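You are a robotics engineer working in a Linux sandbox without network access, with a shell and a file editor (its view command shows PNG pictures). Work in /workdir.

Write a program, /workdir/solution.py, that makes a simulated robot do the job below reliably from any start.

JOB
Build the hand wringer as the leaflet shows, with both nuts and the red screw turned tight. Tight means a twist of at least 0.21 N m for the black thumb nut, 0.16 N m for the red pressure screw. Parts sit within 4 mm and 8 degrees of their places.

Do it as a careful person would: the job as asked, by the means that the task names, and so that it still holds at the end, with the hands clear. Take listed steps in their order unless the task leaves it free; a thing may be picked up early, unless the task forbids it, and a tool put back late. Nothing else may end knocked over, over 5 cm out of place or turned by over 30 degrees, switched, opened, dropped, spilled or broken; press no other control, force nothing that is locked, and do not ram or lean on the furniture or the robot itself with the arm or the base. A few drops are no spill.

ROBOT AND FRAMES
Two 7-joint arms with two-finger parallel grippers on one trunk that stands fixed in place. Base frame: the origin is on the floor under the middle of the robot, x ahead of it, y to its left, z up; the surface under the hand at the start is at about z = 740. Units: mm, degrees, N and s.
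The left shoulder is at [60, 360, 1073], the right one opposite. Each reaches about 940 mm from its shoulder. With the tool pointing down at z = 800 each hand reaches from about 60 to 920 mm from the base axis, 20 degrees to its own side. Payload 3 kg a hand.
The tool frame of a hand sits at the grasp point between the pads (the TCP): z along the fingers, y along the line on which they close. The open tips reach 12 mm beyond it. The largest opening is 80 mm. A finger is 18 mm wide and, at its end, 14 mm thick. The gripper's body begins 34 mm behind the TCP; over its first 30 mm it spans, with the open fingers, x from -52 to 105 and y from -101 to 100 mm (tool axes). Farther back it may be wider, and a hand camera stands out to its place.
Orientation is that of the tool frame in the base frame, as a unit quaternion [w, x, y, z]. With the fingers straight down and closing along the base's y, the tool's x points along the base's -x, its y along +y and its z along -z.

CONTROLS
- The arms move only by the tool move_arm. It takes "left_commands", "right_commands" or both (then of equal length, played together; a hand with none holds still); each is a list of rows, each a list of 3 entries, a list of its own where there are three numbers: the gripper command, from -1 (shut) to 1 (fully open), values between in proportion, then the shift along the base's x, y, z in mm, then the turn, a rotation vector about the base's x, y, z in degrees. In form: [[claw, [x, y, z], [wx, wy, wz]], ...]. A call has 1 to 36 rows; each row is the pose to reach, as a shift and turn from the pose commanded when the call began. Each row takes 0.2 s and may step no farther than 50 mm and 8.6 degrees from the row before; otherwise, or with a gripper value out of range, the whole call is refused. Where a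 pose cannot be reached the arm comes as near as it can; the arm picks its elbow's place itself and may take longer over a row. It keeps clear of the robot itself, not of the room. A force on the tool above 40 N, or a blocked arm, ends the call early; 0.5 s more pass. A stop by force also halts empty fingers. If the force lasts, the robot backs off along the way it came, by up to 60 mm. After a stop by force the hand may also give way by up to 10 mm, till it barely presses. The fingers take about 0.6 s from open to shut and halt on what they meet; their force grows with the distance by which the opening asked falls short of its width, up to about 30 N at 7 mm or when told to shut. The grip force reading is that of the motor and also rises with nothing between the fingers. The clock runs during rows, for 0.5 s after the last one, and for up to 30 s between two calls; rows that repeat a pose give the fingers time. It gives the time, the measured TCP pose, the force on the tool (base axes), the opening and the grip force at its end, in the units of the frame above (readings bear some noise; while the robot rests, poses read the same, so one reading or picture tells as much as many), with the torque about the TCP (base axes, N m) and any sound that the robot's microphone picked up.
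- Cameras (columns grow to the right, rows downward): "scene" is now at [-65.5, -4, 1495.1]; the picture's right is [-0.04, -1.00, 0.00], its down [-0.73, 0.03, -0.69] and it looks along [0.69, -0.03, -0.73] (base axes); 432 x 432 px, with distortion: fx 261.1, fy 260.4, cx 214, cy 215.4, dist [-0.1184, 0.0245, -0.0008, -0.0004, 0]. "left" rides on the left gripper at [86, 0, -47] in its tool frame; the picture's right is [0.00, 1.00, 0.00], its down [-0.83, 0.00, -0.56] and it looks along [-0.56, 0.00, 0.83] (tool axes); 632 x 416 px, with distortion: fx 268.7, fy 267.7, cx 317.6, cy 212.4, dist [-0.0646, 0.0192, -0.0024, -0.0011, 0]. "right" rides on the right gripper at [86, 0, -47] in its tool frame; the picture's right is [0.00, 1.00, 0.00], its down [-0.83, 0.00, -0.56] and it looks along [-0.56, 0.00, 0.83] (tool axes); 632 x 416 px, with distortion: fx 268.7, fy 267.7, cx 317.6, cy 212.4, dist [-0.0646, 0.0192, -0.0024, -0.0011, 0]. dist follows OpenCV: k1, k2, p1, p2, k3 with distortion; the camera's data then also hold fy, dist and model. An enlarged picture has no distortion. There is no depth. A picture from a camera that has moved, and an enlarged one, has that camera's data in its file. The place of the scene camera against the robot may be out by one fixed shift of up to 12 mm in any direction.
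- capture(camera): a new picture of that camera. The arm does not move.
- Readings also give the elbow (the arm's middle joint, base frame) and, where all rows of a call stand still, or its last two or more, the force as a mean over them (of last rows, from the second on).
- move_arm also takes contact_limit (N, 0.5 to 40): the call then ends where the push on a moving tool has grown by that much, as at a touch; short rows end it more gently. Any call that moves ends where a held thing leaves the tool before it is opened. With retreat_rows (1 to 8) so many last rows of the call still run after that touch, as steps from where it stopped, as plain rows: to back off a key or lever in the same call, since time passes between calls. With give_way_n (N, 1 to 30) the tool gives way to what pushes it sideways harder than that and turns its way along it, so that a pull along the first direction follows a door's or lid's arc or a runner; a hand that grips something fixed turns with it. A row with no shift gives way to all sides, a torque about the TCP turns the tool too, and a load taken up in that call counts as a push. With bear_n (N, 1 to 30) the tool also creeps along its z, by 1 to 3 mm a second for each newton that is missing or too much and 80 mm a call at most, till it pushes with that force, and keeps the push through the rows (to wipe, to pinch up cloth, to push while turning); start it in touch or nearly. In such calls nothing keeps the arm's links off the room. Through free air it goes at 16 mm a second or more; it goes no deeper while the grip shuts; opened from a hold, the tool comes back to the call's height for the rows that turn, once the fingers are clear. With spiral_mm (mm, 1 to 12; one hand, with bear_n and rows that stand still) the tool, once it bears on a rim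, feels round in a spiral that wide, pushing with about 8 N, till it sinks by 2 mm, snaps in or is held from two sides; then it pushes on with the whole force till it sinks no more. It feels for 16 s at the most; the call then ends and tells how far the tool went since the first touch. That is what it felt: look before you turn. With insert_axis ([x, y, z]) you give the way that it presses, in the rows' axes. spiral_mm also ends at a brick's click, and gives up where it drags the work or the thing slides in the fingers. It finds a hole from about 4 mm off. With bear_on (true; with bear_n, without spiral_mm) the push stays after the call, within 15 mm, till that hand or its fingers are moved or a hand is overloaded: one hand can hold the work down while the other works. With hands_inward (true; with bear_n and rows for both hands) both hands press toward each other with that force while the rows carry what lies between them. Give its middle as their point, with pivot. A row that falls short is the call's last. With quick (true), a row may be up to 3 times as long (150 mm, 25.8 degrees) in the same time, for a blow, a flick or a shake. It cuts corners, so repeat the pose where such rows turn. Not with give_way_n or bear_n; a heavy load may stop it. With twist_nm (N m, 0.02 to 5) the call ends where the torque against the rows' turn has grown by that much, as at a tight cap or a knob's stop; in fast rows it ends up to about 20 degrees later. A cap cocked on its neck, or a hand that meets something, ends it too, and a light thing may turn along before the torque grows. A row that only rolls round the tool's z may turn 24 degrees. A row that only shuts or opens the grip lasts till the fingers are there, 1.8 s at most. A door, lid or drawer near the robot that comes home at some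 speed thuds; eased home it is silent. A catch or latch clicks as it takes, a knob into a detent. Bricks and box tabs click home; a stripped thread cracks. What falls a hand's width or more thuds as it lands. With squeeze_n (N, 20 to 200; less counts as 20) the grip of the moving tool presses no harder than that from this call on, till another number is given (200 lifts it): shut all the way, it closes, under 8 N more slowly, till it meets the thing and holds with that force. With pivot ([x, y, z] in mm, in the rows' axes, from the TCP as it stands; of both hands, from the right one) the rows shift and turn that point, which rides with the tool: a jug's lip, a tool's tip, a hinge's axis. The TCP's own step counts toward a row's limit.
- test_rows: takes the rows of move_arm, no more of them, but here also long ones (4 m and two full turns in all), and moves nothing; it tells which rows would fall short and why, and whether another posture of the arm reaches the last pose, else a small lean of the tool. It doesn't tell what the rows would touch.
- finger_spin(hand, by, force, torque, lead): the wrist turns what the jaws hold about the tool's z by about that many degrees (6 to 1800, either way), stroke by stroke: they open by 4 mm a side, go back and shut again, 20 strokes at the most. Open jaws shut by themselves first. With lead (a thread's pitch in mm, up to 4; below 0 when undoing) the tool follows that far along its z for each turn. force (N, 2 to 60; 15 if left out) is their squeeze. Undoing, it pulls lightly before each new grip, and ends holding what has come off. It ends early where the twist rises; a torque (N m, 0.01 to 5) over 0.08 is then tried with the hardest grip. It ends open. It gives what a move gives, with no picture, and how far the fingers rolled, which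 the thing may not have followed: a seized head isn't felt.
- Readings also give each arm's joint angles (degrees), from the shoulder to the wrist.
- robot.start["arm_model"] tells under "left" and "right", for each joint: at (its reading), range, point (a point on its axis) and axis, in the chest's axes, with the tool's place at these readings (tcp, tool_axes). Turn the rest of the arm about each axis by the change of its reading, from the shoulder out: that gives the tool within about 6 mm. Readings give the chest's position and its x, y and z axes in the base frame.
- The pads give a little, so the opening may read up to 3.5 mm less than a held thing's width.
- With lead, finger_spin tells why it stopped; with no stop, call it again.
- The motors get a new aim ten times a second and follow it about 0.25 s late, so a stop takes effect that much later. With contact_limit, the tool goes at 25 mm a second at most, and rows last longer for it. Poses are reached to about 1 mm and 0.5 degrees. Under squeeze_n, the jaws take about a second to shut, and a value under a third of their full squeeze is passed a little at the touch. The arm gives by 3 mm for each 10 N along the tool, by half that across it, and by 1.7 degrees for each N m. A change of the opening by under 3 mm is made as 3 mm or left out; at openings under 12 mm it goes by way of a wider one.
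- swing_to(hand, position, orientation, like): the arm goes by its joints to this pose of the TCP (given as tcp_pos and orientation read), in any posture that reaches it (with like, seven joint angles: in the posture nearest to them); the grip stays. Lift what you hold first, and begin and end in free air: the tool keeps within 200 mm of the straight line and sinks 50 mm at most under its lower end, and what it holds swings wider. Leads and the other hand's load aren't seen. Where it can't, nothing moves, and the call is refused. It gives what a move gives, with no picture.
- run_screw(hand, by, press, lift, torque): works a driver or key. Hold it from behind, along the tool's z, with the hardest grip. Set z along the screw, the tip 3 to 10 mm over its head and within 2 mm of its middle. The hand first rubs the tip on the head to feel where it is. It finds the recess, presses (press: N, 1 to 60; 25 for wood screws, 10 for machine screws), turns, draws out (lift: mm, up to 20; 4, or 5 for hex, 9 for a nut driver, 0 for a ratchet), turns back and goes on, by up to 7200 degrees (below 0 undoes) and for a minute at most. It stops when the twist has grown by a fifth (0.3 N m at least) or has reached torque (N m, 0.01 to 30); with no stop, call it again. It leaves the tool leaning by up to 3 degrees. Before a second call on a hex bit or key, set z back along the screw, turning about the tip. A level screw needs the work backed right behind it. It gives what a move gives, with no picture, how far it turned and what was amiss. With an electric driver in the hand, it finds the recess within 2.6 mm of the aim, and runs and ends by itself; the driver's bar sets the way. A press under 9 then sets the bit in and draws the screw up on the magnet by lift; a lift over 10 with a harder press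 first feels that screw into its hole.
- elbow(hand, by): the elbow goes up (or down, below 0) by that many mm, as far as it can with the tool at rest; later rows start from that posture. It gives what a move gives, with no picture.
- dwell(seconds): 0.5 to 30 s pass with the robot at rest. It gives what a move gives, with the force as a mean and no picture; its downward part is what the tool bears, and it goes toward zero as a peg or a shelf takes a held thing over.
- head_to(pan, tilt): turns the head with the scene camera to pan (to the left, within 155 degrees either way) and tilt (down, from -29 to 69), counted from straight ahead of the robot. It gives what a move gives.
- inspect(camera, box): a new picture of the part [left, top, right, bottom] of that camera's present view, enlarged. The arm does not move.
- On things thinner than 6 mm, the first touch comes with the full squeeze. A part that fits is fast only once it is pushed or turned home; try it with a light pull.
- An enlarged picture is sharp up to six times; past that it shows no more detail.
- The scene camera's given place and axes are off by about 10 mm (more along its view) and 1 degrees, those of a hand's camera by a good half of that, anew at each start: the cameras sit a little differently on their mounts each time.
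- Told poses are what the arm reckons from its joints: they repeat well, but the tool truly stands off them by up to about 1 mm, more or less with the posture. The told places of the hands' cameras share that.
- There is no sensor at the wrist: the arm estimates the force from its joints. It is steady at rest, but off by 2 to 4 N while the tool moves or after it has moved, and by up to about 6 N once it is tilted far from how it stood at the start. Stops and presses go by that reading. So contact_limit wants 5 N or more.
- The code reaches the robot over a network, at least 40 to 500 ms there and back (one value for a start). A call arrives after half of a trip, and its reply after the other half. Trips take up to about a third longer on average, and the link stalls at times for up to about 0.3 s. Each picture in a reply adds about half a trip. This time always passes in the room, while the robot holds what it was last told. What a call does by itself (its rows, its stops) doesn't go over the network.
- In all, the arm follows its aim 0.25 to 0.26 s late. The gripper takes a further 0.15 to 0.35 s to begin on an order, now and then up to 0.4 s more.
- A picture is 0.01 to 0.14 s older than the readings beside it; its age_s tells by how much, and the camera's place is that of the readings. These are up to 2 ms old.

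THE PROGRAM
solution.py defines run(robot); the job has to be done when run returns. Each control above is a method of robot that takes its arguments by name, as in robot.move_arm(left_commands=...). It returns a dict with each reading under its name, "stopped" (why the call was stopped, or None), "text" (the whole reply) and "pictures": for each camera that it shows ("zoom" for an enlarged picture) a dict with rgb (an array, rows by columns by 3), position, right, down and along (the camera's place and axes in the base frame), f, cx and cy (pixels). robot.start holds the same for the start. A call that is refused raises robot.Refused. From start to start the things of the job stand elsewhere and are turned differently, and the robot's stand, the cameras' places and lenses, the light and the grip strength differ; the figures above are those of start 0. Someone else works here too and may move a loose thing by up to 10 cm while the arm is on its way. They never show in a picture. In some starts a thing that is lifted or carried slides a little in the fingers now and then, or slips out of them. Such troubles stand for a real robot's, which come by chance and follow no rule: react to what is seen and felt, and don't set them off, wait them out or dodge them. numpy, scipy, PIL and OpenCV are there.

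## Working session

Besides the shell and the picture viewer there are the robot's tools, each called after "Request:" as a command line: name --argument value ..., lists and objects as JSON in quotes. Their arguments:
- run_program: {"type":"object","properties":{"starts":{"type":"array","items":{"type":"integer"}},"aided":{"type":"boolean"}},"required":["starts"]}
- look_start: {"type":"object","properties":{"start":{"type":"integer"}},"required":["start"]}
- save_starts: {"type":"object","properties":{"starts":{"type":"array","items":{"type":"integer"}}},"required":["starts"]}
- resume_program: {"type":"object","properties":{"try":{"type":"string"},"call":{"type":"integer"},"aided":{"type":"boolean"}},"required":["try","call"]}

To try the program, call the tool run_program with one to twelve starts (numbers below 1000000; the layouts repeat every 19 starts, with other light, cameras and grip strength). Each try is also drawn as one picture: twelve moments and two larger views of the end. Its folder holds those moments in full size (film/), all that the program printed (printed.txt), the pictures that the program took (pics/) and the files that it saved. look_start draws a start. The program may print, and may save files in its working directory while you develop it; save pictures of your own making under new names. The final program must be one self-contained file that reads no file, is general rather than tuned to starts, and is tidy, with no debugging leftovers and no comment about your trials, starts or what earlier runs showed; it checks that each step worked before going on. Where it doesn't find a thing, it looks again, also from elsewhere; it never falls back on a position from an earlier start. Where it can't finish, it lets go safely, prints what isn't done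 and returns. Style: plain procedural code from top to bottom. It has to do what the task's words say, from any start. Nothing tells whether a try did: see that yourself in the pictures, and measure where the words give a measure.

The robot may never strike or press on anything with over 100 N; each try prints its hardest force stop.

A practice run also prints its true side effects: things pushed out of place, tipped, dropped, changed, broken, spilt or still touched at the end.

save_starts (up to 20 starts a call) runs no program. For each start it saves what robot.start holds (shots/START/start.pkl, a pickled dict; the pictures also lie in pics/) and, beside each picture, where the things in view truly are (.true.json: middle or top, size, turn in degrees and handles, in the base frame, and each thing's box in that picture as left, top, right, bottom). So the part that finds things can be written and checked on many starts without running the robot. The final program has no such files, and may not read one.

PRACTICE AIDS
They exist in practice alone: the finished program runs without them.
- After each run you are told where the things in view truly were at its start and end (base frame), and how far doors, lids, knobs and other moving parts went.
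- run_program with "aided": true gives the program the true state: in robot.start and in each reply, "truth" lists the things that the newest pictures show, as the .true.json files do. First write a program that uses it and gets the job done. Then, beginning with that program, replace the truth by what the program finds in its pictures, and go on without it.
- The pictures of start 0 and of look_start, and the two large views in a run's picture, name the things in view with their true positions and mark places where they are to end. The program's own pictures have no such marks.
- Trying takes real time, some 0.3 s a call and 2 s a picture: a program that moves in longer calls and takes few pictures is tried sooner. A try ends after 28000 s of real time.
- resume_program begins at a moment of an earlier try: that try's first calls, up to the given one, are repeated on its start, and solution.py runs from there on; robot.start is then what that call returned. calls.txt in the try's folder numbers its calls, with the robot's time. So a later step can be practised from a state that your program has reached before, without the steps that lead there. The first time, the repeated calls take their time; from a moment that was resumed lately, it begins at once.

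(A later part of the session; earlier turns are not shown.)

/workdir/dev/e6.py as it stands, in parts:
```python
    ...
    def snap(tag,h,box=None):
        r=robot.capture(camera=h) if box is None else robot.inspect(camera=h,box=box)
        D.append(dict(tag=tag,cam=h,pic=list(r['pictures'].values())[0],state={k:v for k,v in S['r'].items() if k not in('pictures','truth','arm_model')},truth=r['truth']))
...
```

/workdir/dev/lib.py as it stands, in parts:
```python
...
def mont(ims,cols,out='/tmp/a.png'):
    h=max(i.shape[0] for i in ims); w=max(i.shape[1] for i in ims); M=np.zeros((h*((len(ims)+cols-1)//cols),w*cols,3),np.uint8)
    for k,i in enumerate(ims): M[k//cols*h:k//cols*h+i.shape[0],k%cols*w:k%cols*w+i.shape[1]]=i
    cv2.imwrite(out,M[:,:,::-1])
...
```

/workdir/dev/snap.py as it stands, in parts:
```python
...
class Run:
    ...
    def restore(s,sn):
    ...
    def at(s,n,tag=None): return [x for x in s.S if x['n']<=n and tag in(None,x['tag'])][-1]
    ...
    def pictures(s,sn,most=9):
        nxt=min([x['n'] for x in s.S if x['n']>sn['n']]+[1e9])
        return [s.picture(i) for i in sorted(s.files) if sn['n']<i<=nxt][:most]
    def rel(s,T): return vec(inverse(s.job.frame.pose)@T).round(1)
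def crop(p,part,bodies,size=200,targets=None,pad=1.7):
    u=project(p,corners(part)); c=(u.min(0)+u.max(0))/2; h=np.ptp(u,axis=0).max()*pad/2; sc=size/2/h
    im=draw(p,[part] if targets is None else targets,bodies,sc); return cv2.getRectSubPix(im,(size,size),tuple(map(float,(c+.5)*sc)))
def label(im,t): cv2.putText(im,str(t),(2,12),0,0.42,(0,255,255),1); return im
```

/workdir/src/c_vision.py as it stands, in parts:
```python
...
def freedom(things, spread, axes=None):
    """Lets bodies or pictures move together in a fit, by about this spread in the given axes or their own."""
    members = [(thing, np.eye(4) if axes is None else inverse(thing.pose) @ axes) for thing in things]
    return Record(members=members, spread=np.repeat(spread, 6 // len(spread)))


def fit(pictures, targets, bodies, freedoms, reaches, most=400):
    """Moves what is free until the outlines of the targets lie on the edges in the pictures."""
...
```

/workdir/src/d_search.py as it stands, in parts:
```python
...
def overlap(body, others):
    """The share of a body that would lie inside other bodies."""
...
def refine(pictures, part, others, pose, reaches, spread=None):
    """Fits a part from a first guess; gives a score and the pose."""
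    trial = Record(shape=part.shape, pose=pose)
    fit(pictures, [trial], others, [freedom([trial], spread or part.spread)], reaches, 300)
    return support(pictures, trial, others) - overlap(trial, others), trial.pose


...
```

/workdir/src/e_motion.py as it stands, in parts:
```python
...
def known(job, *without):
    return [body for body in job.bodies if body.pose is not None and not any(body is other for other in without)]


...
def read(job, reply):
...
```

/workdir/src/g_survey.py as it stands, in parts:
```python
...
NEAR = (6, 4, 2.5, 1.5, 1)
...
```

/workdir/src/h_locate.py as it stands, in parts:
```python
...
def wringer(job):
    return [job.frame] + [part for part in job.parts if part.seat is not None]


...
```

```bash
cd /workdir; for s in 1 5 8; do echo == $s; sed 's/  */ /g; s/\[ /[/g' runs/020_start$s/log.txt | grep -v elbow | awk '/thumb nut/{f=1} f' | awk '$1>1000' | head -n 18 | cut -c1-190; done
```

```text
== 1
1007.6 #552 measure True [0.4 -126.6 234.1 -0.2 -5.7 0.5] tool in part [2.7 -1. 24.6 0.3 13.9 -0.1] 0.79 0.4
1010.4 #555 measure True [0.5 -127.4 203.8 -0.2 -0. 0.5] tool in part [2.3 -0.8 25.2 0.2 13.7 -0.1] 0.86 0.3
1011.8 #558 measure True [0.6 -127.2 203.8 -0.1 -0.1 0.4] tool in part [2.2 -0.8 25. 0.2 13.8 -0.1] 0.86 0.3
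1013.3 #561 measure True [-0.6 -126.9 204.9 0.4 -0.1 0.4] tool in part [2.4 -0.8 24.5 0.2 13.8 -0. ] 0.86 0.3
1019.1 #565 measure True [0.8 -127.2 149.4 -0.1 -0.1 0.4] tool in part [1.6 -0.5 25.3 0.3 13.8 -0.1] 0.52 0.3
1019.1 #565 insert True 20.9
1033.3 #573 look red spring True [-2.5 -127.4 145.9 0. 0. 2.8] 0.87 1.9
1033.3 #573 DONE red spring [2.6 0. ]
1047.3 #580 look crank roller True [-1.5 -0.3 77.4 -0.4 29.4 0. ] 0.71 2.1
1047.3 #580 plan crank roller None 0.4
1067.4 #590 look crank roller True [-0.6 -0.1 77.9 -0.2 30.5 0.1] 0.82 2.3
1067.4 #590 plan crank roller None 0.3
1067.4 #590 crank 30.5 frame [515.37 0.04 0.03]
1081.8 #597 look red spring True [85. 224.8 1.2 0. 0. 61.8] 0.79 1.5
1081.8 #597 plan red spring left 4.1 w 21.5 35.5 pick [83.3 223.8 24. 18.1 5.2 -147.2] put [-1.7 128. 174.3 -18.3 4.9 149. ] 2.0
1095.9 #602 grasp True 21.4 [85.8 225.1 1.2 -0. 0. -147.9] 1.0
1104.6 #607 measure True [-1.1 126.6 232.7 3.7 -1.6 149.8] tool in part [2.4 -0.9 25.8 0.6 17. 0. ] 0.84 0.4
1107.4 #610 measure True [-0.8 127.8 206.2 -0.1 -0. 149.9] tool in part [2.4 -1.1 24.3 0.5 17. 0.1] 0.85 0.3
== 5
1000.2 #531 move_arm left [518.0, -129.3, 949.4] F [-1.4, 1.6, -0.5] o 21.4 stopped in row 11 (left hand): the force on the tool changed by as much as was asked; the commanded pose now lies 
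1002.1 #534 measure True [0.2 -126.9 204.3 0.1 0.3 -29.6] tool in part [3.8 -1.3 23.3 0.5 17.2 0. ] 0.82 0.3
1003.8 #537 measure True [0.7 -126.5 205. -0.2 -0.3 -29.6] tool in part [3.7 -1.4 23. 0.6 17.2 -0. ] 0.81 0.3
1005.4 #540 measure True [1.1 -127.8 203.8 -0.1 -0.6 -29.6] tool in part [3.5 -1.2 23. 0.4 17.6 -0. ] 0.81 0.3
1010.3 #542 move_arm left [517.3, -129.1, 947.2] F [-2.8, 1.9, 0.4] o 21.4 stopped in row 13 (left hand): the force on the tool changed by as much as was asked; the commanded pose now lies o
1012.1 #545 measure True [0.5 -126.7 204.5 0. 0.7 -29.6] tool in part [3.9 -1.2 23.1 0.5 17.2 -0. ] 0.82 0.3
1013.8 #548 measure True [-0.4 -126.8 204.1 0.3 -0.4 -29.6] tool in part [3.6 -1.2 23.3 0.4 17.5 -0.1] 0.83 0.3
1015.5 #551 measure True [-1.2 -127.4 205.2 -0.2 -0.1 -29.6] tool in part [4. -0.6 23.3 0.2 17.4 0. ] 0.82 0.3
1020.3 #553 move_arm left [516.6, -129.2, 945.5] F [-2.0, 0.3, 2.3] o 21.4 stopped in row 13 (left hand): the force on the tool changed by as much as was asked; the commanded pose now lies o
1022.4 #556 measure True [-0.4 -126.2 204.3 -0.1 -0.1 -29.6] tool in part [3.3 -1.3 23.3 0.3 17.5 -0. ] 0.81 0.3
1024.1 #559 measure True [-0.2 -125.9 204.8 0.2 0.7 -29.6] tool in part [3.8 -1.1 23.2 0.5 17.2 -0. ] 0.82 0.3
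1028.1 #560 move_arm left [517.5, -128.6, 947.5] F [-2.4, 1.5, 1.1] o 21.4 stopped in row 13 (left hand): the force on the tool changed by as much as was asked; the commanded pose now lies o
1030.0 #563 measure True [-0.1 -126.4 204.4 -0.2 0.2 -29.6] tool in part [3.8 -1.2 23.1 0.5 17.2 0. ] 0.82 0.3
1031.6 #566 measure True [0.4 -127.5 204.1 0. -0.6 -29.6] tool in part [3.7 -1.2 23.4 0.4 17.5 -0.2] 0.83 0.3
1035.2 #567 move_arm left [517.6, -130.7, 950.4] F [0.1, 1.7, 1.4] o 21.4 stopped in row 11 (left hand): the force on the tool changed by as much as was asked; the commanded pose now lies on
1037.1 #570 measure True [0. -128. 205.2 0.3 0.3 -29.6] tool in part [3.5 -1.4 23.2 0.6 17.2 -0. ] 0.83 0.3
1038.7 #573 measure True [0.5 -126.8 204.2 0. -0.6 -29.6] tool in part [3.4 -1.4 23.2 0.3 17.5 -0.1] 0.81 0.3
1040.4 #576 measure True [0.1 -127.1 204.6 -0.1 -0.1 -29.6] tool in part [3.8 -1.3 23. 0.4 17.5 0. ] 0.82 0.3
== 8
1000.4 #554 move_arm left [517.7, -37.5, 967.8] F [0.7, -0.4, -0.3] o 20.8 stopped in row 4 (left hand): the force on the tool changed by as much as was asked; the commanded pose now lies on
1001.4 #555 insert False 20.8
1009.6 #560 measure True [-170.3 -138. 45.1 -0.1 0.3 -120.2] tool in part [3.2 -0.2 17.6 0. 32.5 0.1] 0.88 0.2
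1014.8 #561 move_arm left [344.2, -43.7, 766.5] F [-0.2, 0.8, 1.0] o 20.8 stopped in row 14 (left hand): the force on the tool changed by as much as was asked; the commanded pose now lies on
1018.3 #563 put down
1027.5 #568 look red spring True [-170. -141.1 0.7 -0. 0.2 -118. ] 0.95 1.4
1027.5 #568 plan red spring right 2.5 w 21.5 35.5 pick [-169.2 -140.3 23.6 -3.1 7.6 47. ] put [1.1 -127. 174.4 -0. 8. -0. ] 2.7
1049.0 #575 grasp True 21.3 [-170.3 -141.3 0.7 0.1 0. 46.5] 1.0
1056.8 #579 measure True [2. -125.7 235.3 0.7 -3.4 -0.1] tool in part [0.8 -0.5 24.1 -0.7 11.2 0.2] 0.9 0.4
1060.3 #582 measure True [0.6 -126.9 203.6 0.3 0.2 -0.1] tool in part [0.4 -0.5 25. -0.6 11.1 0.1] 0.87 0.3
1062.2 #585 measure True [0.6 -127. 204.8 -0.2 -0.3 -0.1] tool in part [0.6 -0.6 24.5 -0.8 11. 0.2] 0.93 0.3
1064.2 #588 measure True [-0.3 -127.1 204.4 -0.2 0.3 -0.1] tool in part [-0. -0.6 24.5 -0.8 11. 0.2] 0.92 0.3
1069.5 #591 measure True [0.2 -127.4 150.9 0.3 -0.3 -0.1] tool in part [-0.4 -0.3 24. -0.7 11.1 0.1] 0.64 0.3
1069.5 #591 insert True 21.3
1083.8 #598 look red spring True [-1.6 -127.7 144.8 0.1 0.1 -0.6] 0.94 2.1
1083.8 #598 DONE red spring [2.5 0.1]
1097.9 #605 look crank roller True [-0.5 -0.4 76.7 -0.1 11.3 -0.2] 0.81 2.3
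1097.9 #605 plan crank roller None 0.4
```

```bash
cd /workdir; for s in 1 5 4; do echo == $s; sed 's/  */ /g; s/\[ /[/g' runs/020_start$s/log.txt | grep -v elbow | awk '/DONE top bar/{f=1} f' | grep -v -E "crank|measure" | head -n 14 | cut -c1-170; done
```

```text
== 1
1481.8 #845 DONE top bar [1.7 0.3]
1498.8 #855 look thumb nut True [95.9 -211.1 0.1 0. 0. -3.5] 0.71 1.5
1498.8 #855 plan thumb nut right 9.2 w 27.5 41.5 pick [99.8 -211.3 16.6 0.9 30. -3.4] put [18.8 129. 234.2 -39. 10.4 145.6] 3.7
1524.3 #862 grasp True 27.1 [95.6 -211.5 0.1 0. 0. -3.2] 0.62
1542.6 #874 move_arm right [533.8, 129.2, 985.4] F [-0.6, 1.0, 0.6] o 27.1 stopped in row 4 (right hand): the force on the tool changed by as much as was asked; the comma
1542.6 #876 insert True 27.1
1555.0 #883 look thumb nut True [22.3 127.7 216.9 0. -0. 147.8] 0.7 2.7
1569.2 #888 grasp True 27.4 [21.4 128.2 216.9 0. -0. 177.6] 0.76
1611.0 #889 finger_spin right [538.0, 128.0, 978.7] F [0.3, 0.9, -0.9] o 42.6 720.0 
1663.9 #892 finger_spin right [537.7, 127.9, 978.7] F [-0.6, 0.9, -0.8] o 43.5 720.0 
1715.5 #895 finger_spin right [537.4, 127.9, 978.2] F [-0.3, 0.3, -0.8] o 42.6 720.0 
1731.2 #898 finger_spin right [537.2, 128.3, 979.5] F [0.0, 1.0, 1.4] o 42.1 31.0 the twist at the wrist rose to the torque asked for
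1734.0 #900 tighten True
1743.0 #906 look thumb nut True [22.9 127.7 230.2 -1.5 -180. -0. ] 0.63 2.9
== 5
1502.3 #819 DONE top bar [1.7 0.1]
1529.2 #831 grasp True 17.6 [0.4 -1.5 77.8 -0.2 30.8 -0.2] 0.56
1532.1 #832 move_arm right [505.3, -199.2, 777.0] F [-1.2, 2.1, 0.3] o 17.6 stopped in row 11 (right hand): the force on the tool changed by as much as was asked; the com
1561.5 #845 grasp True 17.9 [0.3 -0.7 77.3 -0.3 11.8 0.2] 0.49
1581.5 #856 look thumb nut True [83.4 -247.1 0.4 -0. 0. 6.2] 0.7 1.4
1581.5 #856 plan thumb nut right 4.0 w 27.5 41.5 pick [85. -249.3 17.4 9.3 18.5 -53.2] put [20.4 125.1 234.8 23.5 9.7 -133.3] 3.9
1606.4 #863 grasp True 26.9 [83.9 -247.2 0.4 -0. 0. -53.4] 0.62
1630.5 #879 move_arm right [536.2, 125.5, 984.0] F [-0.7, 0.5, 2.4] o 26.9 stopped in row 4 (right hand): the force on the tool changed by as much as was asked; the comma
1630.5 #881 insert True 26.9
1643.7 #888 look thumb nut True [22.5 127.8 217.1 -0. -0. -136.4] 0.76 1.8
1655.9 #892 grasp True 26.5 [22.9 127.3 217.1 0. 0.1 178.7] 0.84
1698.0 #893 finger_spin right [539.0, 127.5, 982.1] F [-0.9, 0.4, 0.6] o 41.7 720.0 
1749.7 #894 finger_spin right [537.9, 127.6, 981.7] F [-1.3, 1.1, -0.6] o 41.7 720.0 
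1802.7 #895 finger_spin right [539.0, 127.5, 980.4] F [-0.6, 1.0, 0.1] o 41.7 720.0 
== 4
1486.5 #804 DONE top bar [1.6 0.2]
1506.8 #816 survey frame
1524.7 #823 look thumb nut True [85. -234.7 0.2 0. -0. 3.8] 0.79 1.6
1524.7 #823 plan thumb nut right 5.1 w 27.5 41.5 pick [89. -235.4 16.7 2.9 29.9 -10.9] put [19.5 129.8 234.2 -35.2 14.6 131.2] 3.3
1549.8 #829 grasp True 26.6 [84.7 -234.5 0.2 0. -0. -11.5] 0.61
1569.0 #843 insert True 26.6
1582.0 #850 look thumb nut True [22.4 127.9 217. -0. -0. 135.9] 0.76 1.8
1597.4 #856 grasp True 27.4 [20.9 128.2 217. 0. 0. -178.9] 0.84
1638.8 #857 finger_spin right [586.9, 78.5, 979.6] F [-1.9, -1.0, 0.3] o 42.5 720.0 
1689.7 #858 finger_spin right [587.5, 78.6, 978.0] F [-1.2, 0.0, 3.0] o 42.5 720.0 
1743.3 #861 finger_spin right [586.9, 78.2, 977.4] F [1.5, -1.4, 0.0] o 42.5 720.0 
1809.4 #864 finger_spin right [589.3, 78.0, 978.8] F [-2.1, 0.1, 0.6] o 42.8 415.0 the twist at the wrist rose to the torque asked for
1812.4 #866 tighten True
1826.7 #874 look thumb nut True [22.5 127.8 211.1 0. 0. -175.2] 0.75 3.8
```

```bash
cd /workdir; for s in 1 4 5 6 7 8 9 14 15 16 18; do echo == $s; sed 's/  */ /g; s/\[ /[/g' runs/020_start$s/log.txt | grep -v elbow | awk '/DONE top bar/{f=1} f' | grep -A2 -E "tighten" | grep -v -E "^--|crank|plan" | head -n 8 | cut -c1-100; done
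```

```text
== 1
1734.0 #900 tighten True
1743.0 #906 look thumb nut True [22.9 127.7 230.2 -1.5 -180. -0. ] 0.63 2.9
== 4
1812.4 #866 tighten True
1826.7 #874 look thumb nut True [22.5 127.8 211.1 0. 0. -175.2] 0.75 3.8
1826.7 #874 DONE thumb nut [1.9 0. ]
2119.1 #938 tighten True
2128.2 #944 look thumb nut True [-22.7 -127. 230.4 8.3 179.8 0. ] 0.71 3.0
== 5
1818.7 #898 tighten True
1827.2 #904 look thumb nut True [23. 127.9 230.4 -8.3 -179.8 0.1] 0.6 2.2
== 6
1719.7 #828 tighten True
1734.9 #836 look thumb nut True [22.8 127.8 210.9 -0. 0.1 174.3] 0.77 4.4
1734.9 #836 DONE thumb nut [2.1 0. ]
2076.8 #882 tighten True
2092.5 #889 look thumb nut True [-22.3 -127.2 230. -0.6 180. -0.1] 0.62 5.1
== 7
1506.8 #785 tighten True
1520.8 #795 survey frame
1531.9 #799 look thumb nut True [22.8 127.9 230.8 4.5 179.8 -0.1] 0.68 3.2
== 8
2004.5 #843 tighten False
2015.4 #850 look thumb nut True [23.2 127.5 230.8 -2.8 -179.9 -0.2] 0.65 2.6
== 9
2090.6 #1215 tighten True
2099.1 #1221 look thumb nut True [22.5 127.6 231.4 -50.5 172.7 0.1] 0.6 2.4
== 14
1973.8 #899 tighten True
1982.8 #905 look thumb nut True [22.6 127.4 231. -34.4 176.6 0.1] 0.61 2.7
== 15
2639.0 #1346 tighten True
2660.3 #1356 look thumb nut True [23.1 127.7 210.6 0.1 0. 122. ] 0.74 4.5
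2660.3 #1356 DONE thumb nut [2.5 0.1]
3036.1 #1460 tighten True
3051.8 #1467 look thumb nut True [-22.6 -127.4 210.4 0. 0.1 -4.6] 0.68 5.3
3051.8 #1467 DONE thumb nut [2.5 0.1]
== 16
1731.8 #843 tighten True
1741.0 #849 look thumb nut True [23. 127.8 230.3 -47.5 173.6 -0. ] 0.65 2.8
== 18
1398.1 #712 tighten True
1413.6 #721 survey frame
1424.5 #725 look thumb nut True [23.1 127.7 230.9 0.8 -180. -0. ] 0.61 2.9
```

```bash
cd /workdir; cat src/d_search.py; cat dev/snap.py; cat dev/m8.py
```

```text
# ---------------------------------------------------------------- searching for a thing

CELL = 2.0


def top_view(form, rest):
    """The colours of a shape that lies this way up, seen from above, one pixel to a cell."""
    half = int(norm(form.high - form.low) / 2 / CELL) + 6
    body = Record(shape=form, pose=rest @ shift(*-form.middle))
    image = np.full((2 * half + 1, 2 * half + 1), ROOM, np.uint8)
    for piece in sorted(form.solids, key=lambda s: apply(body.pose, s.corners)[:, 2].max()):
        pixels = (apply(body.pose, piece.corners)[:, :2] / CELL + half) * 16
        cv2.fillConvexPoly(image, cv2.convexHull(pixels.round().astype(np.int32)), int(piece.colour), shift=4)
    return image


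def edge_field(image, softness):
    """Two channels that hold the doubled direction of the edges, as long as the edges are strong."""
    image = image.reshape(*image.shape[:2], -1)
    gy, gx = (ndimage.gaussian_filter(image, (0.7, 0.7, 0), order=order) for order in ((1, 0, 0), (0, 1, 0)))
    return np.dstack([dot(gx, gx) - dot(gy, gy), 2 * dot(gx, gy)]) / (dot(gx, gx) + dot(gy, gy) + softness ** 2)[..., None]


def guesses(pictures, form, rest, centre, radius, floor, count):
    """The likeliest poses, with their scores, of a shape that lies this way up on a floor near a centre."""
    view = top_view(form, rest)
    half = len(view) // 2
    lying = rest @ shift(*-form.middle)
    heights = apply(lying, form.corners)[:, 2]
    main = apply(lying, form.solids[0].corners)[:, 2]
    level = floor - heights.min() + 0.3 * main.min() + 0.7 * main.max()
    steps = np.arange(-int(radius / CELL) - half, int(radius / CELL) + half + 1) * CELL
    grid = np.dstack([*np.meshgrid(centre[0] + steps, centre[1] + steps), np.full((len(steps),) * 2, level)])
    shares = np.bincount(view.ravel())[:HOLE]
    colours = np.argsort(-shares)[:2]
    ground, views = np.zeros((len(steps), len(steps), 4), np.float32), np.zeros((len(steps), len(steps), 1), np.float32)
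    for picture in pictures:
        pixels = project(picture, grid)
        zoom = int(np.clip(np.log2(CELL * picture.focal / norm(picture.pose[:3, 3] - grid.mean((0, 1)))), 0, 3))
        rgb = sample(picture.levels[zoom], pixels / 2 ** zoom)
        shown = in_picture(picture, pixels)[..., None]
        ground += shown * np.dstack([likeness(rgb, colour) for colour in colours] + [edge_field(np.log(rgb + 25), 0.07)])
        views += shown
    ground /= np.maximum(views, 1)
    inside = (view != ROOM).astype(np.float32)
    ring = cv2.dilate(inside, np.ones((11, 11))) - cv2.dilate(inside, np.ones((5, 5)))
    rim = cv2.GaussianBlur(edge_field(inside, 0.2), (0, 0), 0.8)
    layers = [((view == c) / max(shares[c], 1) - 0.5 * ring / ring.sum()) * shares[c] ** 0.5 / (shares[colours] ** 0.5).sum()
              for c in colours]
    template = np.dstack(layers + [rim / norm(rim, axis=2).sum()]).astype(np.float32)
    best = np.full((len(steps) - 2 * half,) * 2, -9.0)
    yaws = np.zeros(best.shape)
    for yaw in np.arange(0, 360, 3 if half > 40 else 15):
        turned = cv2.warpAffine(template, cv2.getRotationMatrix2D((half, half), -float(yaw), 1), view.shape)
        turned[..., 2:] = turned[..., 2:] @ turn(2 * yaw * Z)[:2, :2].T
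        score = cv2.matchTemplate(ground, turned, cv2.TM_CCORR)
        yaws[score > best] = yaw
        best = np.maximum(best, score)
    peaks = sorted(np.argwhere(best == ndimage.maximum_filter(best, 13)), key=lambda at: -best[tuple(at)])[:count]
    return [(best[row, column], shift(*grid[row + half, column + half, :2], floor - heights.min())
             @ turn(yaws[row, column] * Z) @ lying) for row, column in peaks]


def probes(body):
    """About a hundred points inside a body, half of them just under its edges."""
    form = body.shape
    chosen = np.arange(0, len(form.edges), len(form.edges) // 100 + 1)
    centres = np.array([piece.corners.mean(0) for piece in form.solids])[form.edge_solid[chosen]]
    return apply(body.pose, centres + (form.edges[chosen, :3] - centres) * np.resize([0.87, 0.4], (len(chosen), 1)))


def overlap(body, others):
    """The share of a body that would lie inside other bodies."""
    points = probes(body)
    inside = np.zeros(len(points), bool)
    for other in others:
        planes = other.shape.planes @ inverse(other.pose)
        outside = np.maximum.reduceat(points @ planes[:, :3].T + planes[:, 3], other.shape.starts, axis=1)
        inside |= (outside < 0).any(1) & ~(outside[:, other.shape.colours == HOLE] < 2).any(1)
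    return inside.mean()


def refine(pictures, part, others, pose, reaches, spread=None):
    """Fits a part from a first guess; gives a score and the pose."""
    trial = Record(shape=part.shape, pose=pose)
    fit(pictures, [trial], others, [freedom([trial], spread or part.spread)], reaches, 300)
    return support(pictures, trial, others) - overlap(trial, others), trial.pose


def best_of(results):
    return max(results, key=lambda result: result[0], default=(0.0, None))


def search(pictures, part, others, centre, radius, floor):
    """The best score and pose for a part near a centre."""
    found = [guess for rest in part.rests + part.leans for guess in guesses(pictures, part.shape, rest, centre, radius, floor, 6)]
    trials = [min((Record(shape=part.shape, pose=shift(z=rise) @ pose) for rise in (-BOARD_HEIGHT, 0, 6)),
                  key=lambda trial: overlap(trial, others)) for _, pose in sorted(found, key=lambda guess: -guess[0])]
    trials = [trial for trial in trials if overlap(trial, others) < 0.25][:2 + len(found) // 3]
    return best_of(refine(pictures, part, others, trial.pose, (10, 7, 4, 2.5, 1.5)) for trial in trials)


exec(open('/workdir/dev/k1.py').read().split("if sys.argv[0]")[0])
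import os
class Run:
    def __init__(s,name):
        s.name=name; s.d='/workdir/runs/'+name; s.R=records(s.d); s.S=pickle.load(open(s.d+'/snaps.pkl','rb'))
        files=[x for x in sorted(glob.glob(s.d+'/pics/*.png'),key=lambda x:int(os.path.basename(x).split('_')[0])) if 'zoom' in x]
        s.files=dict(zip([i for i,r in enumerate(s.R) if r[0]=='inspect'],files))
        st=s.R[0][2]
        for p in st['pictures'].values(): p['rgb']=cv2.imdecode(p['rgb'],1)
        s.job=set_up(Record(start=st))
    def restore(s,sn):
        job=s.job
        for b,p in zip(job.bodies,sn['poses']): b.pose=p
        for b,p in zip(job.parts,sn['seats']): b.seat=p
        job.leaflet.shape=leaflet_shape(sn['leaf'])
        for a,v in zip(job.arms,sn['arms']):
            vars(a).update(v); a.held=None if v['held'] is None else job.bodies[v['held']]
        for c,v in zip((job.scene,job.arms[0].camera,job.arms[1].camera),sn['cams']): c.mount,c.gain,c.place=v
        return job,job.bodies[sn['part']],job.arms[sn['arm']=='right']
    def at(s,n,tag=None): return [x for x in s.S if x['n']<=n and tag in(None,x['tag'])][-1]
    def picture(s,i):
        job=s.job; cam=dict(scene=job.scene,left=job.arms[0].camera,right=job.arms[1].camera)[s.R[i][1]['camera']]
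        for j in range(max(0,i-6),i+1): read(job,s.R[j][2])
        robot=[b for a in job.arms for b in hand_bodies(a.tool,a.gap)+[Record(shape=FOREARM,pose=forearm_now(a))]]
        p=make_picture(loadpic(s.files[i]),cam.mount,cam.gain,robot); p.cam=cam.name; p.n=i; return p
    def pictures(s,sn,most=9):
        nxt=min([x['n'] for x in s.S if x['n']>sn['n']]+[1e9])
        return [s.picture(i) for i in sorted(s.files) if sn['n']<i<=nxt][:most]
    def rel(s,T): return vec(inverse(s.job.frame.pose)@T).round(1)
def crop(p,part,bodies,size=200,targets=None,pad=1.7):
    u=project(p,corners(part)); c=(u.min(0)+u.max(0))/2; h=np.ptp(u,axis=0).max()*pad/2; sc=size/2/h
    im=draw(p,[part] if targets is None else targets,bodies,sc); return cv2.getRectSubPix(im,(size,size),tuple(map(float,(c+.5)*sc)))
def label(im,t): cv2.putText(im,str(t),(2,12),0,0.42,(0,255,255),1); return im
exec(open('/workdir/dev/snap.py').read())
_s=support; SUP=[]
def support(*a): SUP.append(_s(*a)); return SUP[-1]
for name in sys.argv[2:]:
  r=Run(name); seen=None; hold=None
  for sn in r.S:
    if sn['tag']!='measure':
        if seen is not None: print()
        seen=None; continue
    job,part,arm=r.restore(sn)
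    if not any(k in part.name for k in sys.argv[1].split(',')): continue
    P=r.pictures(sn,2); arm.seen=seen; old=part.pose
    host=job.board if part.pose[2,3]<job.frame.pose[2,3]+70 and abs(r.rel(part.pose)[0])>100 else job.parts[10] if 'screw' in part.name else job.frame
    photograph=lambda *a:P.pop(0); ok=measure(job,arm,host)
    if seen is None: print(name[-2:],sn['n'],part.name[-6:],end=' ')
    v=vec(inverse(arm.camera.place@arm.camera.mount@arm.seen)@DOWN).round(1) if ok else None
    print('FAIL' if not ok else '=' if seen is not None and np.allclose(seen,arm.seen) else v.tolist(),'%.2f'%SUP[-2],end=' | '); seen=arm.seen
```

```bash
cd /workdir; cat src/b_models.py; cat dev/m4.py
```

```text
# ---------------------------------------------------------------- the kit
# The frame's origin lies under its middle on the board, with y along the rollers and the label towards -x.
# Each part is drawn the way it sits in the finished wringer.

BOARD_HEIGHT = 9


def frame_shape():
    solids = [prism(rounded(69.7, 144.7, 12), (4, 10.6), GREEN, 1.6), box((-64, -44), (-45, 45), (10.5, 10.8), WHITE)]
    for end in (1, -1):
        plate = (121.2 * end, 132.8 * end)
        solids += [prism([(-54, 10.6), (54, 10.6), (29.5, 50), (-29.5, 50)], plate, GREEN, 0.8, 'y'),
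                   box((-29.4, 29.4), plate, (50, 72), GREEN, 0.8),
                   prism(circle(2.85, 22.3 * end, 127 * end), (195.2, 222), STEEL, 0.8)]
        for side in (1, -1):
            outlines = [[(14.9, 50), (29.6, 50), (29.6, 195.2), (17.5, 195.2), (14.9, 192.2)],
                        [(6.6, 72), (14.9, 72), (14.9, 125.3), (6.6, 121.2)],
                        [(29.6, 66.5), (79.7, 77.5), (79.7, 84.6), (29.6, 84.6)]]
            solids += [prism(np.multiply(outline, (side, 1)), plate, GREEN, 0.8, 'y') for outline in outlines]
            solids.append(prism(circle(3.7, 62 * side, 127 * end), (84.6, 98.6), STEEL, 1.2))
    return shape(solids)


def board_shape():
    strips = [((-249, 119), (440, 448.5)), ((-249, 119), (-488.5, -480)), ((-150, -30), (242, 250)),
              ((-133, -125), (-45, 75)), *product([(-180, -170), (-20, -10)], [(285, 427), (-374, -234)])]
    return shape([box((-250, 120), (-490, 450), (-BOARD_HEIGHT, 0), BLUE)] + [box(xs, ys, (0, 6), WOOD) for xs, ys in strips])


def roller_shape(crank):
    solids = [prism(circle(21), (-98, 98), WHITE, 1, 'y'),
              prism(circle(5.7), (-151 if crank else -137, 137), STEEL, 0, 'y'),
              prism(circle(10), (136.2, 140.8), STEEL, 0.5, 'y'), prism(circle(10), (-140.8, -136.2), STEEL, 0.5, 'y')]
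    if crank:
        solids += [prism(np.vstack([circle(8.5), circle(8, 0, -55)]), (-155.5, -150.6), GREEN, 0.3, 'y'),
                   prism(circle(8.8, 0, -55), (-214.6, -155.5), RED, 0.7, 'y')]
    return shape(solids)


def gutter_shape():
    return shape([prism(rounded(27.6, 104.2, 7), (22.5, 24), STEEL), prism(rounded(27, 103.6, 7), (0, 22.5), MIRROR)])


def apron_shape():
    holes = [prism(circle(5.3, 0, y), (0.5, 8.7), HOLE) for y in (127, -127)]
    return shape([prism(rounded(24.9, 139.7, 6), (0.6, 8.6), WOOD, 0.5)] + holes)


def block_shape():
    ears = [box((12 * a, 20.7 * a), (6.6 * b, 10.9 * b), (0, 20), BRASS, 0.5) for a in (1, -1) for b in (1, -1)]
    return shape([box((-14, 14), (-6.7, 6.7), (0, 20), BRASS, 0.3), prism(circle(6.3), (20, 30), BRASS, 2.4)] + ears)


def spring_shape():
    return shape([prism(circle(10.6), (0.3, 23.7), RED, 0.8), prism(circle(7.6), (0.2, 23.8), HOLE)])


def beam_shape():
    return shape([box((-21, 21), (-120, 120), (0, 13), BLACK, 0.4), box((-13.5, 13.5), (-138, 138), (0, 13), BLACK, 0.4)])


def bar_shape():
    holes = [prism(circle(4.3, 22.3 * end, 127 * end), (-0.1, 16.1), HOLE) for end in (1, -1)]
    return shape([prism(rounded(29.2, 142.5, 6), (0, 16), GREEN, 0.7), prism(circle(12), (16, 22), BRASS, 0.5)] + holes)


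def nut_shape():
    return shape([prism(circle(13.7), (4.3, 15), BLACK, 0.3), prism(circle(7), (0, 4.3), BLACK),
                  prism(circle(3.3), (-0.1, 15.1), HOLE)])


def screw_shape():
    ends = [(13 * np.cos(a), 13 * np.sin(a)) for a in np.radians([0, 60, 120])]
    lobes = [prism(np.vstack([circle(7, a, b), circle(7, -a, -b)]), (47, 63), RED, 2) for a, b in ends]
    return shape(lobes + [prism(circle(16.8), (47, 63), RED, 2), prism(circle(3.9), (0, 47), STEEL, 1)])


def holder_shape():
    return shape([prism(rounded(25, 25, 4), (0, 40), WOOD, 0.5), prism(circle(5.2), (0.1, 40.1), HOLE)])


def leaflet_shape(half_width):
    return shape([prism([(-5, 0), (150, 268), (200, 268), (200, 0)], (-half_width, half_width), ROOM, 0, 'y')])


# ---------------------------------------------------------------- the robot's hand, in its tool frame

def skin(form, spacing):
    """Points spread over the surface of a shape, closer together along its sharp edges."""
    sharp = form.edges[dot(form.edges[:, 6:9], form.edges[:, 9:12]) < 0.5, :3]
    points = [form.corners, form.edges[:, :3]]
    for piece in form.solids:
        spans = zip(piece.corners.min(0), piece.corners.max(0))
        grid = np.array(list(product(*[np.linspace(a, b, int((b - a) / spacing) + 2) for a, b in spans])))
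        depth = (grid @ piece.planes[:, :3].T + piece.planes[:, 3]).max(1)
        points.append(grid[(depth < 0.01) & (depth > -spacing)])
    return np.vstack([some[np.unique((some / size).round(), axis=0, return_index=True)[1]]
                      for some, size in ((np.vstack(points), spacing), (sharp, spacing / 3))])


FINGER = shape([box((-9, 9), (0, 14), (-6, 12), ROBOT),
                solid([*product((-9, 9), (6, 14), [-6]), *product((-10.5, 10.5), (15, 26), (-24, -34))], ROBOT)])
PALM = shape([solid([*product((-18, 18), (-101, 101), [-34]), *product((-21, 21), (-101, 101), [-100])], ROBOT),
              box((-52, -30), (-16, 16), (-80, -45), ROBOT), box((72, 108), (-17, 17), (-84, -46), ROBOT),
              solid([*product([20], (-8, 8), (-88, -102)), *product([80], (-8, 8), (-62, -76))], ROBOT),
              prism(circle(46), (-265, -100), ROBOT), box((-35, 35), (-90, 90), (-140, -105), ROBOT)])
# The forearm is drawn from the wrist joint, with x towards the elbow and y towards the robot's middle.
FOREARM = shape([solid([(x, y, z) for x, z in circle(56) for y in (-55, 130)]
                       + [(x, y, z) for x, z in circle(58, 330) for y in (-60, 65)], ROBOT)])
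# The room round the hand that the forearm's end may take up, whatever the posture.
SWEEP = shape([prism(circle(200), (-265, -150), ROBOT)])
FINGER_SKIN, PALM_SKIN, FOREARM_SKIN, SWEEP_SKIN = skin(FINGER, 4), skin(PALM, 11), skin(FOREARM, 22), skin(SWEEP, 30)


exec(open('/workdir/dev/snap.py').read())
ims=[]
r=Run('019_start12')
for sn in r.S:
    if sn['n']<380 or sn['tag'] not in('look','measure'): continue
    job,part,arm=r.restore(sn)
    if abs(r.rel(part.pose)[1])>150: continue
    P=r.pictures(sn); F=job.frame.pose.copy(); A=[job.frame]+[p for p in job.parts if p.seat is not None]
    if sn['tag']=='measure': P=P[1:]
    fit(P,A,known(job),[freedom(A,(3,3,.01,.01,.01,1))],(8,5,3,2,1.5))
    D=inverse(F)@job.frame.pose
    print(sn['n'],sn['tag'][0],vec(D)[[0,1,5]].round(1),apply(D,(0,r.rel(part.pose)[1],0))[0].round(1),end=' | ')
    if sn['n'] in (442,569,583):
        sc,part.pose=refine(P,part,known(job,part),part.pose,NEAR)
        for p in P: ims.append(label(crop(p,part,known(job),300,[part,job.frame],2.5),'%d %.2f t%.0f'%(sn['n'],sc,angle(part.pose[:3,2],Z))))
mont(ims,4)
```

```bash
cd /workdir; cat src/c_vision.py
```

```text
# ---------------------------------------------------------------- fitting outlines to pictures

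# Mean and spread of log(red / green) and log(blue / green) for each colour, after white balance.
HUES = np.array([(-0.62, -0.25, 0.24, 0.12), (1.05, 0.02, 0.4, 0.14), (0.2, -0.31, 0.07, 0.1), (0.22, -0.7, 0.16, 0.22),
                 (0.0, 0.0, 0.06, 0.05), (-0.055, 0.11, 0.06, 0.06), (-0.05, 0.08, 0.09, 0.08), (-0.27, 0.23, 0.06, 0.06),
                 (0, 0, 9, 9)] + [(-0.02, 0.04, 0.1, 0.1)] * 3)


def hue(rgb):
    logs = np.log(rgb + 8)
    return logs[..., ::2] - logs[..., 1:2]


def likeness(rgb, colour):
    """From 0 to 1: how well pixels match a colour, whatever their brightness."""
    darkness = 8 / (rgb.mean(-1, keepdims=True) + 8)
    wanted = HUES[colour]
    off = (hue(rgb) - wanted[..., :2] * (1 - darkness)) / np.hypot(wanted[..., 2:], 0.2 * darkness)
    return 1 / (1 + (dot(off, off) / 3) ** 3)


def project(picture, points):
    local = (points - picture.pose[:3, 3]) @ picture.pose[:3, :3]
    return local[..., :2] / np.maximum(local[..., 2:], 1) * picture.focal + picture.centre


def in_picture(picture, pixels, border=4):
    return ((pixels > border) & (pixels < np.array(picture.rgb.shape[1::-1]) - 1 - border)).all(-1)


def sample(image, pixels):
    return cv2.remap(image, pixels.astype(np.float32), None, cv2.INTER_LINEAR, borderMode=cv2.BORDER_REPLICATE)


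def outline(picture, body, bodies, most):
    """Points on the edges of a body that the picture should show, with the way across each edge."""
    eye, axes, edges = picture.pose[:3, 3], body.pose[:3, :3], body.shape.edges
    ray = edges[:, :3] - (eye - body.pose[:3, 3]) @ axes
    front_a, front_b = dot(ray, edges[:, 6:9]) < 0, dot(ray, edges[:, 9:12]) < 0
    crease = front_a & front_b & (dot(edges[:, 6:9], edges[:, 9:12]) < 0.5)
    chosen = np.flatnonzero((front_a != front_b) | crease)
    chosen = chosen[in_picture(picture, project(picture, apply(body.pose, edges[chosen, :3])))]
    stride = max(1.0, len(chosen) / most)
    chosen = chosen[np.arange(0, len(chosen) - 0.5, stride).astype(int)]
    edges, crease, piece = edges[chosen], crease[chosen], body.shape.edge_solid[chosen]
    across = np.cross(edges[:, 3:6], unit(ray[chosen]))
    length = edges[:, 12] * stride * norm(across, axis=1)
    across = unit(across) * np.where(dot(across, edges[:, 6:9] + edges[:, 9:12]) < 0, -1, 1)[:, None]
    cut = edges[:, 13] * np.minimum(dot(across, edges[:, 6:9]), dot(across, edges[:, 9:12])).clip(0)
    cut[dot(edges[:, 6:9], edges[:, 9:12]) > 0.5] = 0
    points, across = apply(body.pose, edges[:, :3]), across @ axes.T
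    count = len(points)
    rays = unit(np.vstack([points - 0.3 * across, points + 0.3 * across]) - eye)
    met = cast(eye, rays, [body] + [b for b in bodies if b is not body] + picture.robot)
    colour, behind = met.colour[:count], met.colour[count:]
    own = (met.owner == 0) & (met.piece == np.tile(piece, 2))
    drop = met.depth[count:] - norm(points - eye, axis=1)
    keep = own[:count] & np.where(crease, own[count:] | (colour != behind), (drop > 3) | (colour != behind))
    keep &= (drop > -3) & (colour != MIRROR)
    return Record(points=(points - cut[:, None] * across)[keep], across=across[keep], length=length[keep],
                  colour=colour[keep], behind=behind[keep])


def find_edges(picture, line, reach):
    """Adds to each outline point the three likeliest edges within reach: their offsets in mm and their merits."""
    local = line.across @ picture.pose[:3, :2]
    line.pixel = (line.points - picture.pose[:3, 3]) @ picture.pose[:3, 2] * norm(local, axis=1) / picture.focal
    level = int(np.clip(np.ceil(np.log2(reach / np.median(line.pixel) / 22)), 0, len(picture.levels) - 1))
    step = 2.0 ** level
    half = int(np.clip(reach / np.median(line.pixel) / step, 3, 40)) + 3
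    normal = unit(local) * step
    grid = project(picture, line.points)[:, None] + np.arange(-half, half + 1)[:, None] * normal[:, None]
    sideways = (normal[:, ::-1] * (1, -1))[:, None]
    profile = sum(sample(picture.levels[level], (grid + k * sideways) / step) for k in (-1.5, 0, 1.5)) / 3
    slope = ndimage.gaussian_filter1d(profile, 1.0, axis=1, order=1)
    profile = ndimage.gaussian_filter1d(profile, 0.7, axis=1)
    tint = slope - unit(profile) * dot(slope, unit(profile))[..., None]
    strength = np.sqrt(dot(slope, slope) + 8 * dot(tint, tint))
    before, peak, after = strength[:, 2:-4], strength[:, 3:-3], strength[:, 4:-2]
    inner, outer, colour = profile[:, :-6], profile[:, 6:], line.colour[:, None]
    contrast = (peak / (profile[:, 3:-3].mean(2) + 40) / 0.04) ** 2
    merit = contrast / (1 + contrast) * (peak >= before) * (peak > after) * (0.05 + 0.95 * likeness(inner, colour))
    distinct = norm(HUES[line.colour, :2] - HUES[line.behind, :2], axis=1) > 0.22
    merit *= 1 - 0.9 * likeness(outer, colour) * (distinct & (line.colour != HOLE))[:, None]
    darker = (line.colour == HOLE) | ((line.colour == BLACK) & np.isin(line.behind, (ROOM, WOOD, WHITE)))
    merit[darker[:, None] & (inner.sum(2) > outer.sum(2))] *= 0.2
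    place = np.arange(3 - half, half - 2) + (0.5 * (after - before) / np.maximum(2 * peak - before - after, 1e-6)).clip(-1, 1)
    best = np.argsort(-merit * (1 - 0.4 * (place / half) ** 2), axis=1)[:, :3]
    line.offsets = np.take_along_axis(place, best, 1) * step * line.pixel[:, None]
    line.merits = np.take_along_axis(merit, best, 1)
    line.weight = line.length / np.maximum(4, 10 * line.pixel) * np.where(line.colour == line.behind, 0.25, 1)
    line.noise = np.hypot(0.25, 0.5 * line.pixel)


def leverage(line, axes):
    """How far each outline point moves across its edge for a shift (mm) and a turn (degrees) in these axes."""
    across = line.across @ axes[:3, :3]
    return np.hstack([across, np.radians(np.cross((line.points - axes[:3, 3]) @ axes[:3, :3], across))])


def freedom(things, spread, axes=None):
    """Lets bodies or pictures move together in a fit, by about this spread in the given axes or their own."""
    members = [(thing, np.eye(4) if axes is None else inverse(thing.pose) @ axes) for thing in things]
    return Record(members=members, spread=np.repeat(spread, 6 // len(spread)))


def fit(pictures, targets, bodies, freedoms, reaches, most=400):
    """Moves what is free until the outlines of the targets lie on the edges in the pictures."""
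    stiffness = np.concatenate([free.spread for free in freedoms]) ** -2.0
    total = np.zeros(len(stiffness))
    for reach in reaches:
        lines, rows = [], []
        for picture, body in product(pictures, targets):
            line = outline(picture, body, bodies, most)
            if len(line.points) < 5:
                continue
            find_edges(picture, line, reach)
            block = np.zeros((len(line.points), len(freedoms), 6))
            for k, free in enumerate(freedoms):
                for thing, axes in free.members:
                    if thing is body or thing is picture:
                        block[:, k] = leverage(line, thing.pose @ axes) * (1 if thing is body else -1)
            lines.append(line)
            rows.append(block.reshape(len(block), -1))
        if not lines:
            break
        rows = np.vstack(rows)
        offsets, merits, weight, noise = (np.concatenate([getattr(line, name) for line in lines])
                                          for name in ('offsets', 'merits', 'weight', 'noise'))
        change = np.zeros(len(total))
        for share in (0.6, 0.6, 0.45, 0.35, 0.25, 0.2, 0.15, 0.15):
            width = np.hypot(noise, share * reach)[:, None]
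            belief = merits ** 2 * np.exp(-0.5 * ((offsets - (rows @ change)[:, None]) / width) ** 2)
            belief *= (weight / np.hypot(noise, 0.1 * reach) ** 2 / (belief.sum(1) + 0.15))[:, None]
            change = np.linalg.solve((rows.T * belief.sum(1)) @ rows + np.diag(stiffness),
                                     rows.T @ dot(belief, offsets) - stiffness * total)
        total += change
        for free, part in zip(freedoms, change.reshape(-1, 6)):
            for thing, axes in free.members:
                thing.pose = thing.pose @ axes @ twist(part) @ inverse(axes)


def support(pictures, body, bodies):
    """The share of a body's outline that the pictures confirm, in the direction where it is least."""
    seen, expected = np.zeros((3, 3)), np.zeros((3, 3))
    for picture in pictures:
        line = outline(picture, body, bodies, 500)
        if len(line.points) >= 5:
            find_edges(picture, line, 2)
            found = (line.merits * (np.abs(line.offsets) < 2.5 * line.noise[:, None])).max(1)
            seen += (line.across.T * line.weight * np.minimum(1, 2 * found)) @ line.across
            expected += (line.across.T * line.weight) @ line.across
    if np.trace(expected) < 2:
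        return 0.0
    return linalg.eigvalsh(seen + 0.03 * np.trace(seen) * np.eye(3), expected + 0.03 * np.trace(expected) * np.eye(3))[0]


def camera_pose(data):
    pose = shift(*data['position'])
    pose[:3, :3] = Rotation.from_matrix(np.column_stack([data['right'], data['down'], data['along']])).as_matrix()
    return pose


def make_picture(data, mount, gain, robot):
    levels = [data['rgb'].astype(np.float32) * np.float32(gain)]
    for _ in range(3):
        levels.append(cv2.pyrDown(levels[-1]))
    return Record(rgb=levels[0], levels=levels, told=camera_pose(data), pose=camera_pose(data) @ mount,
                  focal=data['f'], centre=np.array([data['cx'], data['cy']]), robot=robot)
```

```bash
cd /workdir; export OMP_NUM_THREADS=1; cat > dev/n1.py <<'EOF'
exec(open('/workdir/dev/snap.py').read())
ims=[]
for name,n in (('020_start1',903),('020_start4',941),('020_start8',846),('020_start16',846)):
    r=Run(name); sn=r.at(n,'look'); job,part,arm=r.restore(sn); P=r.pictures(sn,3); P=[p for p in P if p.cam!='scene'][:2]
    for p in P: fit([p], wringer(job), known(job), [freedom([p], (0.7, 0.02))], (4, 2.5, 1.5))
    sc,pose=refine(P,part,known(job,part),part.pose,NEAR)
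    print(name,r.rel(part.pose),'->',r.rel(pose),round(sc,2), overlap(Record(shape=part.shape,pose=pose),known(job,part)))
    part.pose=pose
    for p in P: ims.append(label(crop(p,part,known(job),240,[part,job.parts[10]],2.0),'%s %.2f'%(name[-2:],sc)))
mont(ims,4)
EOF
python3 dev/n1.py
```

```text
020_start1 [ 22.3 127.  212.8   0.   -0.  177.6] -> [ 23.  127.9 210.9  -0.6  -1.3 176.8] 0.49 0.23157894736842105
020_start4 [ -22.3 -127.   212.8   -0.     0.   105.1] -> [ -22.6 -127.   211.    -0.3   -0.   102.3] 0.54 0.2736842105263158
020_start8 [ 22.3 127.  212.8  -0.   -0.  134.8] -> [ 23.4 127.6 211.5  -0.7  -0.8 131.8] 0.54 0.21052631578947367
020_start16 [  22.3  127.   212.8    0.    -0.  -180. ] -> [ 23.1 127.8 211.   -0.6  -0.1 175.4] 0.52 0.22105263157894736
```

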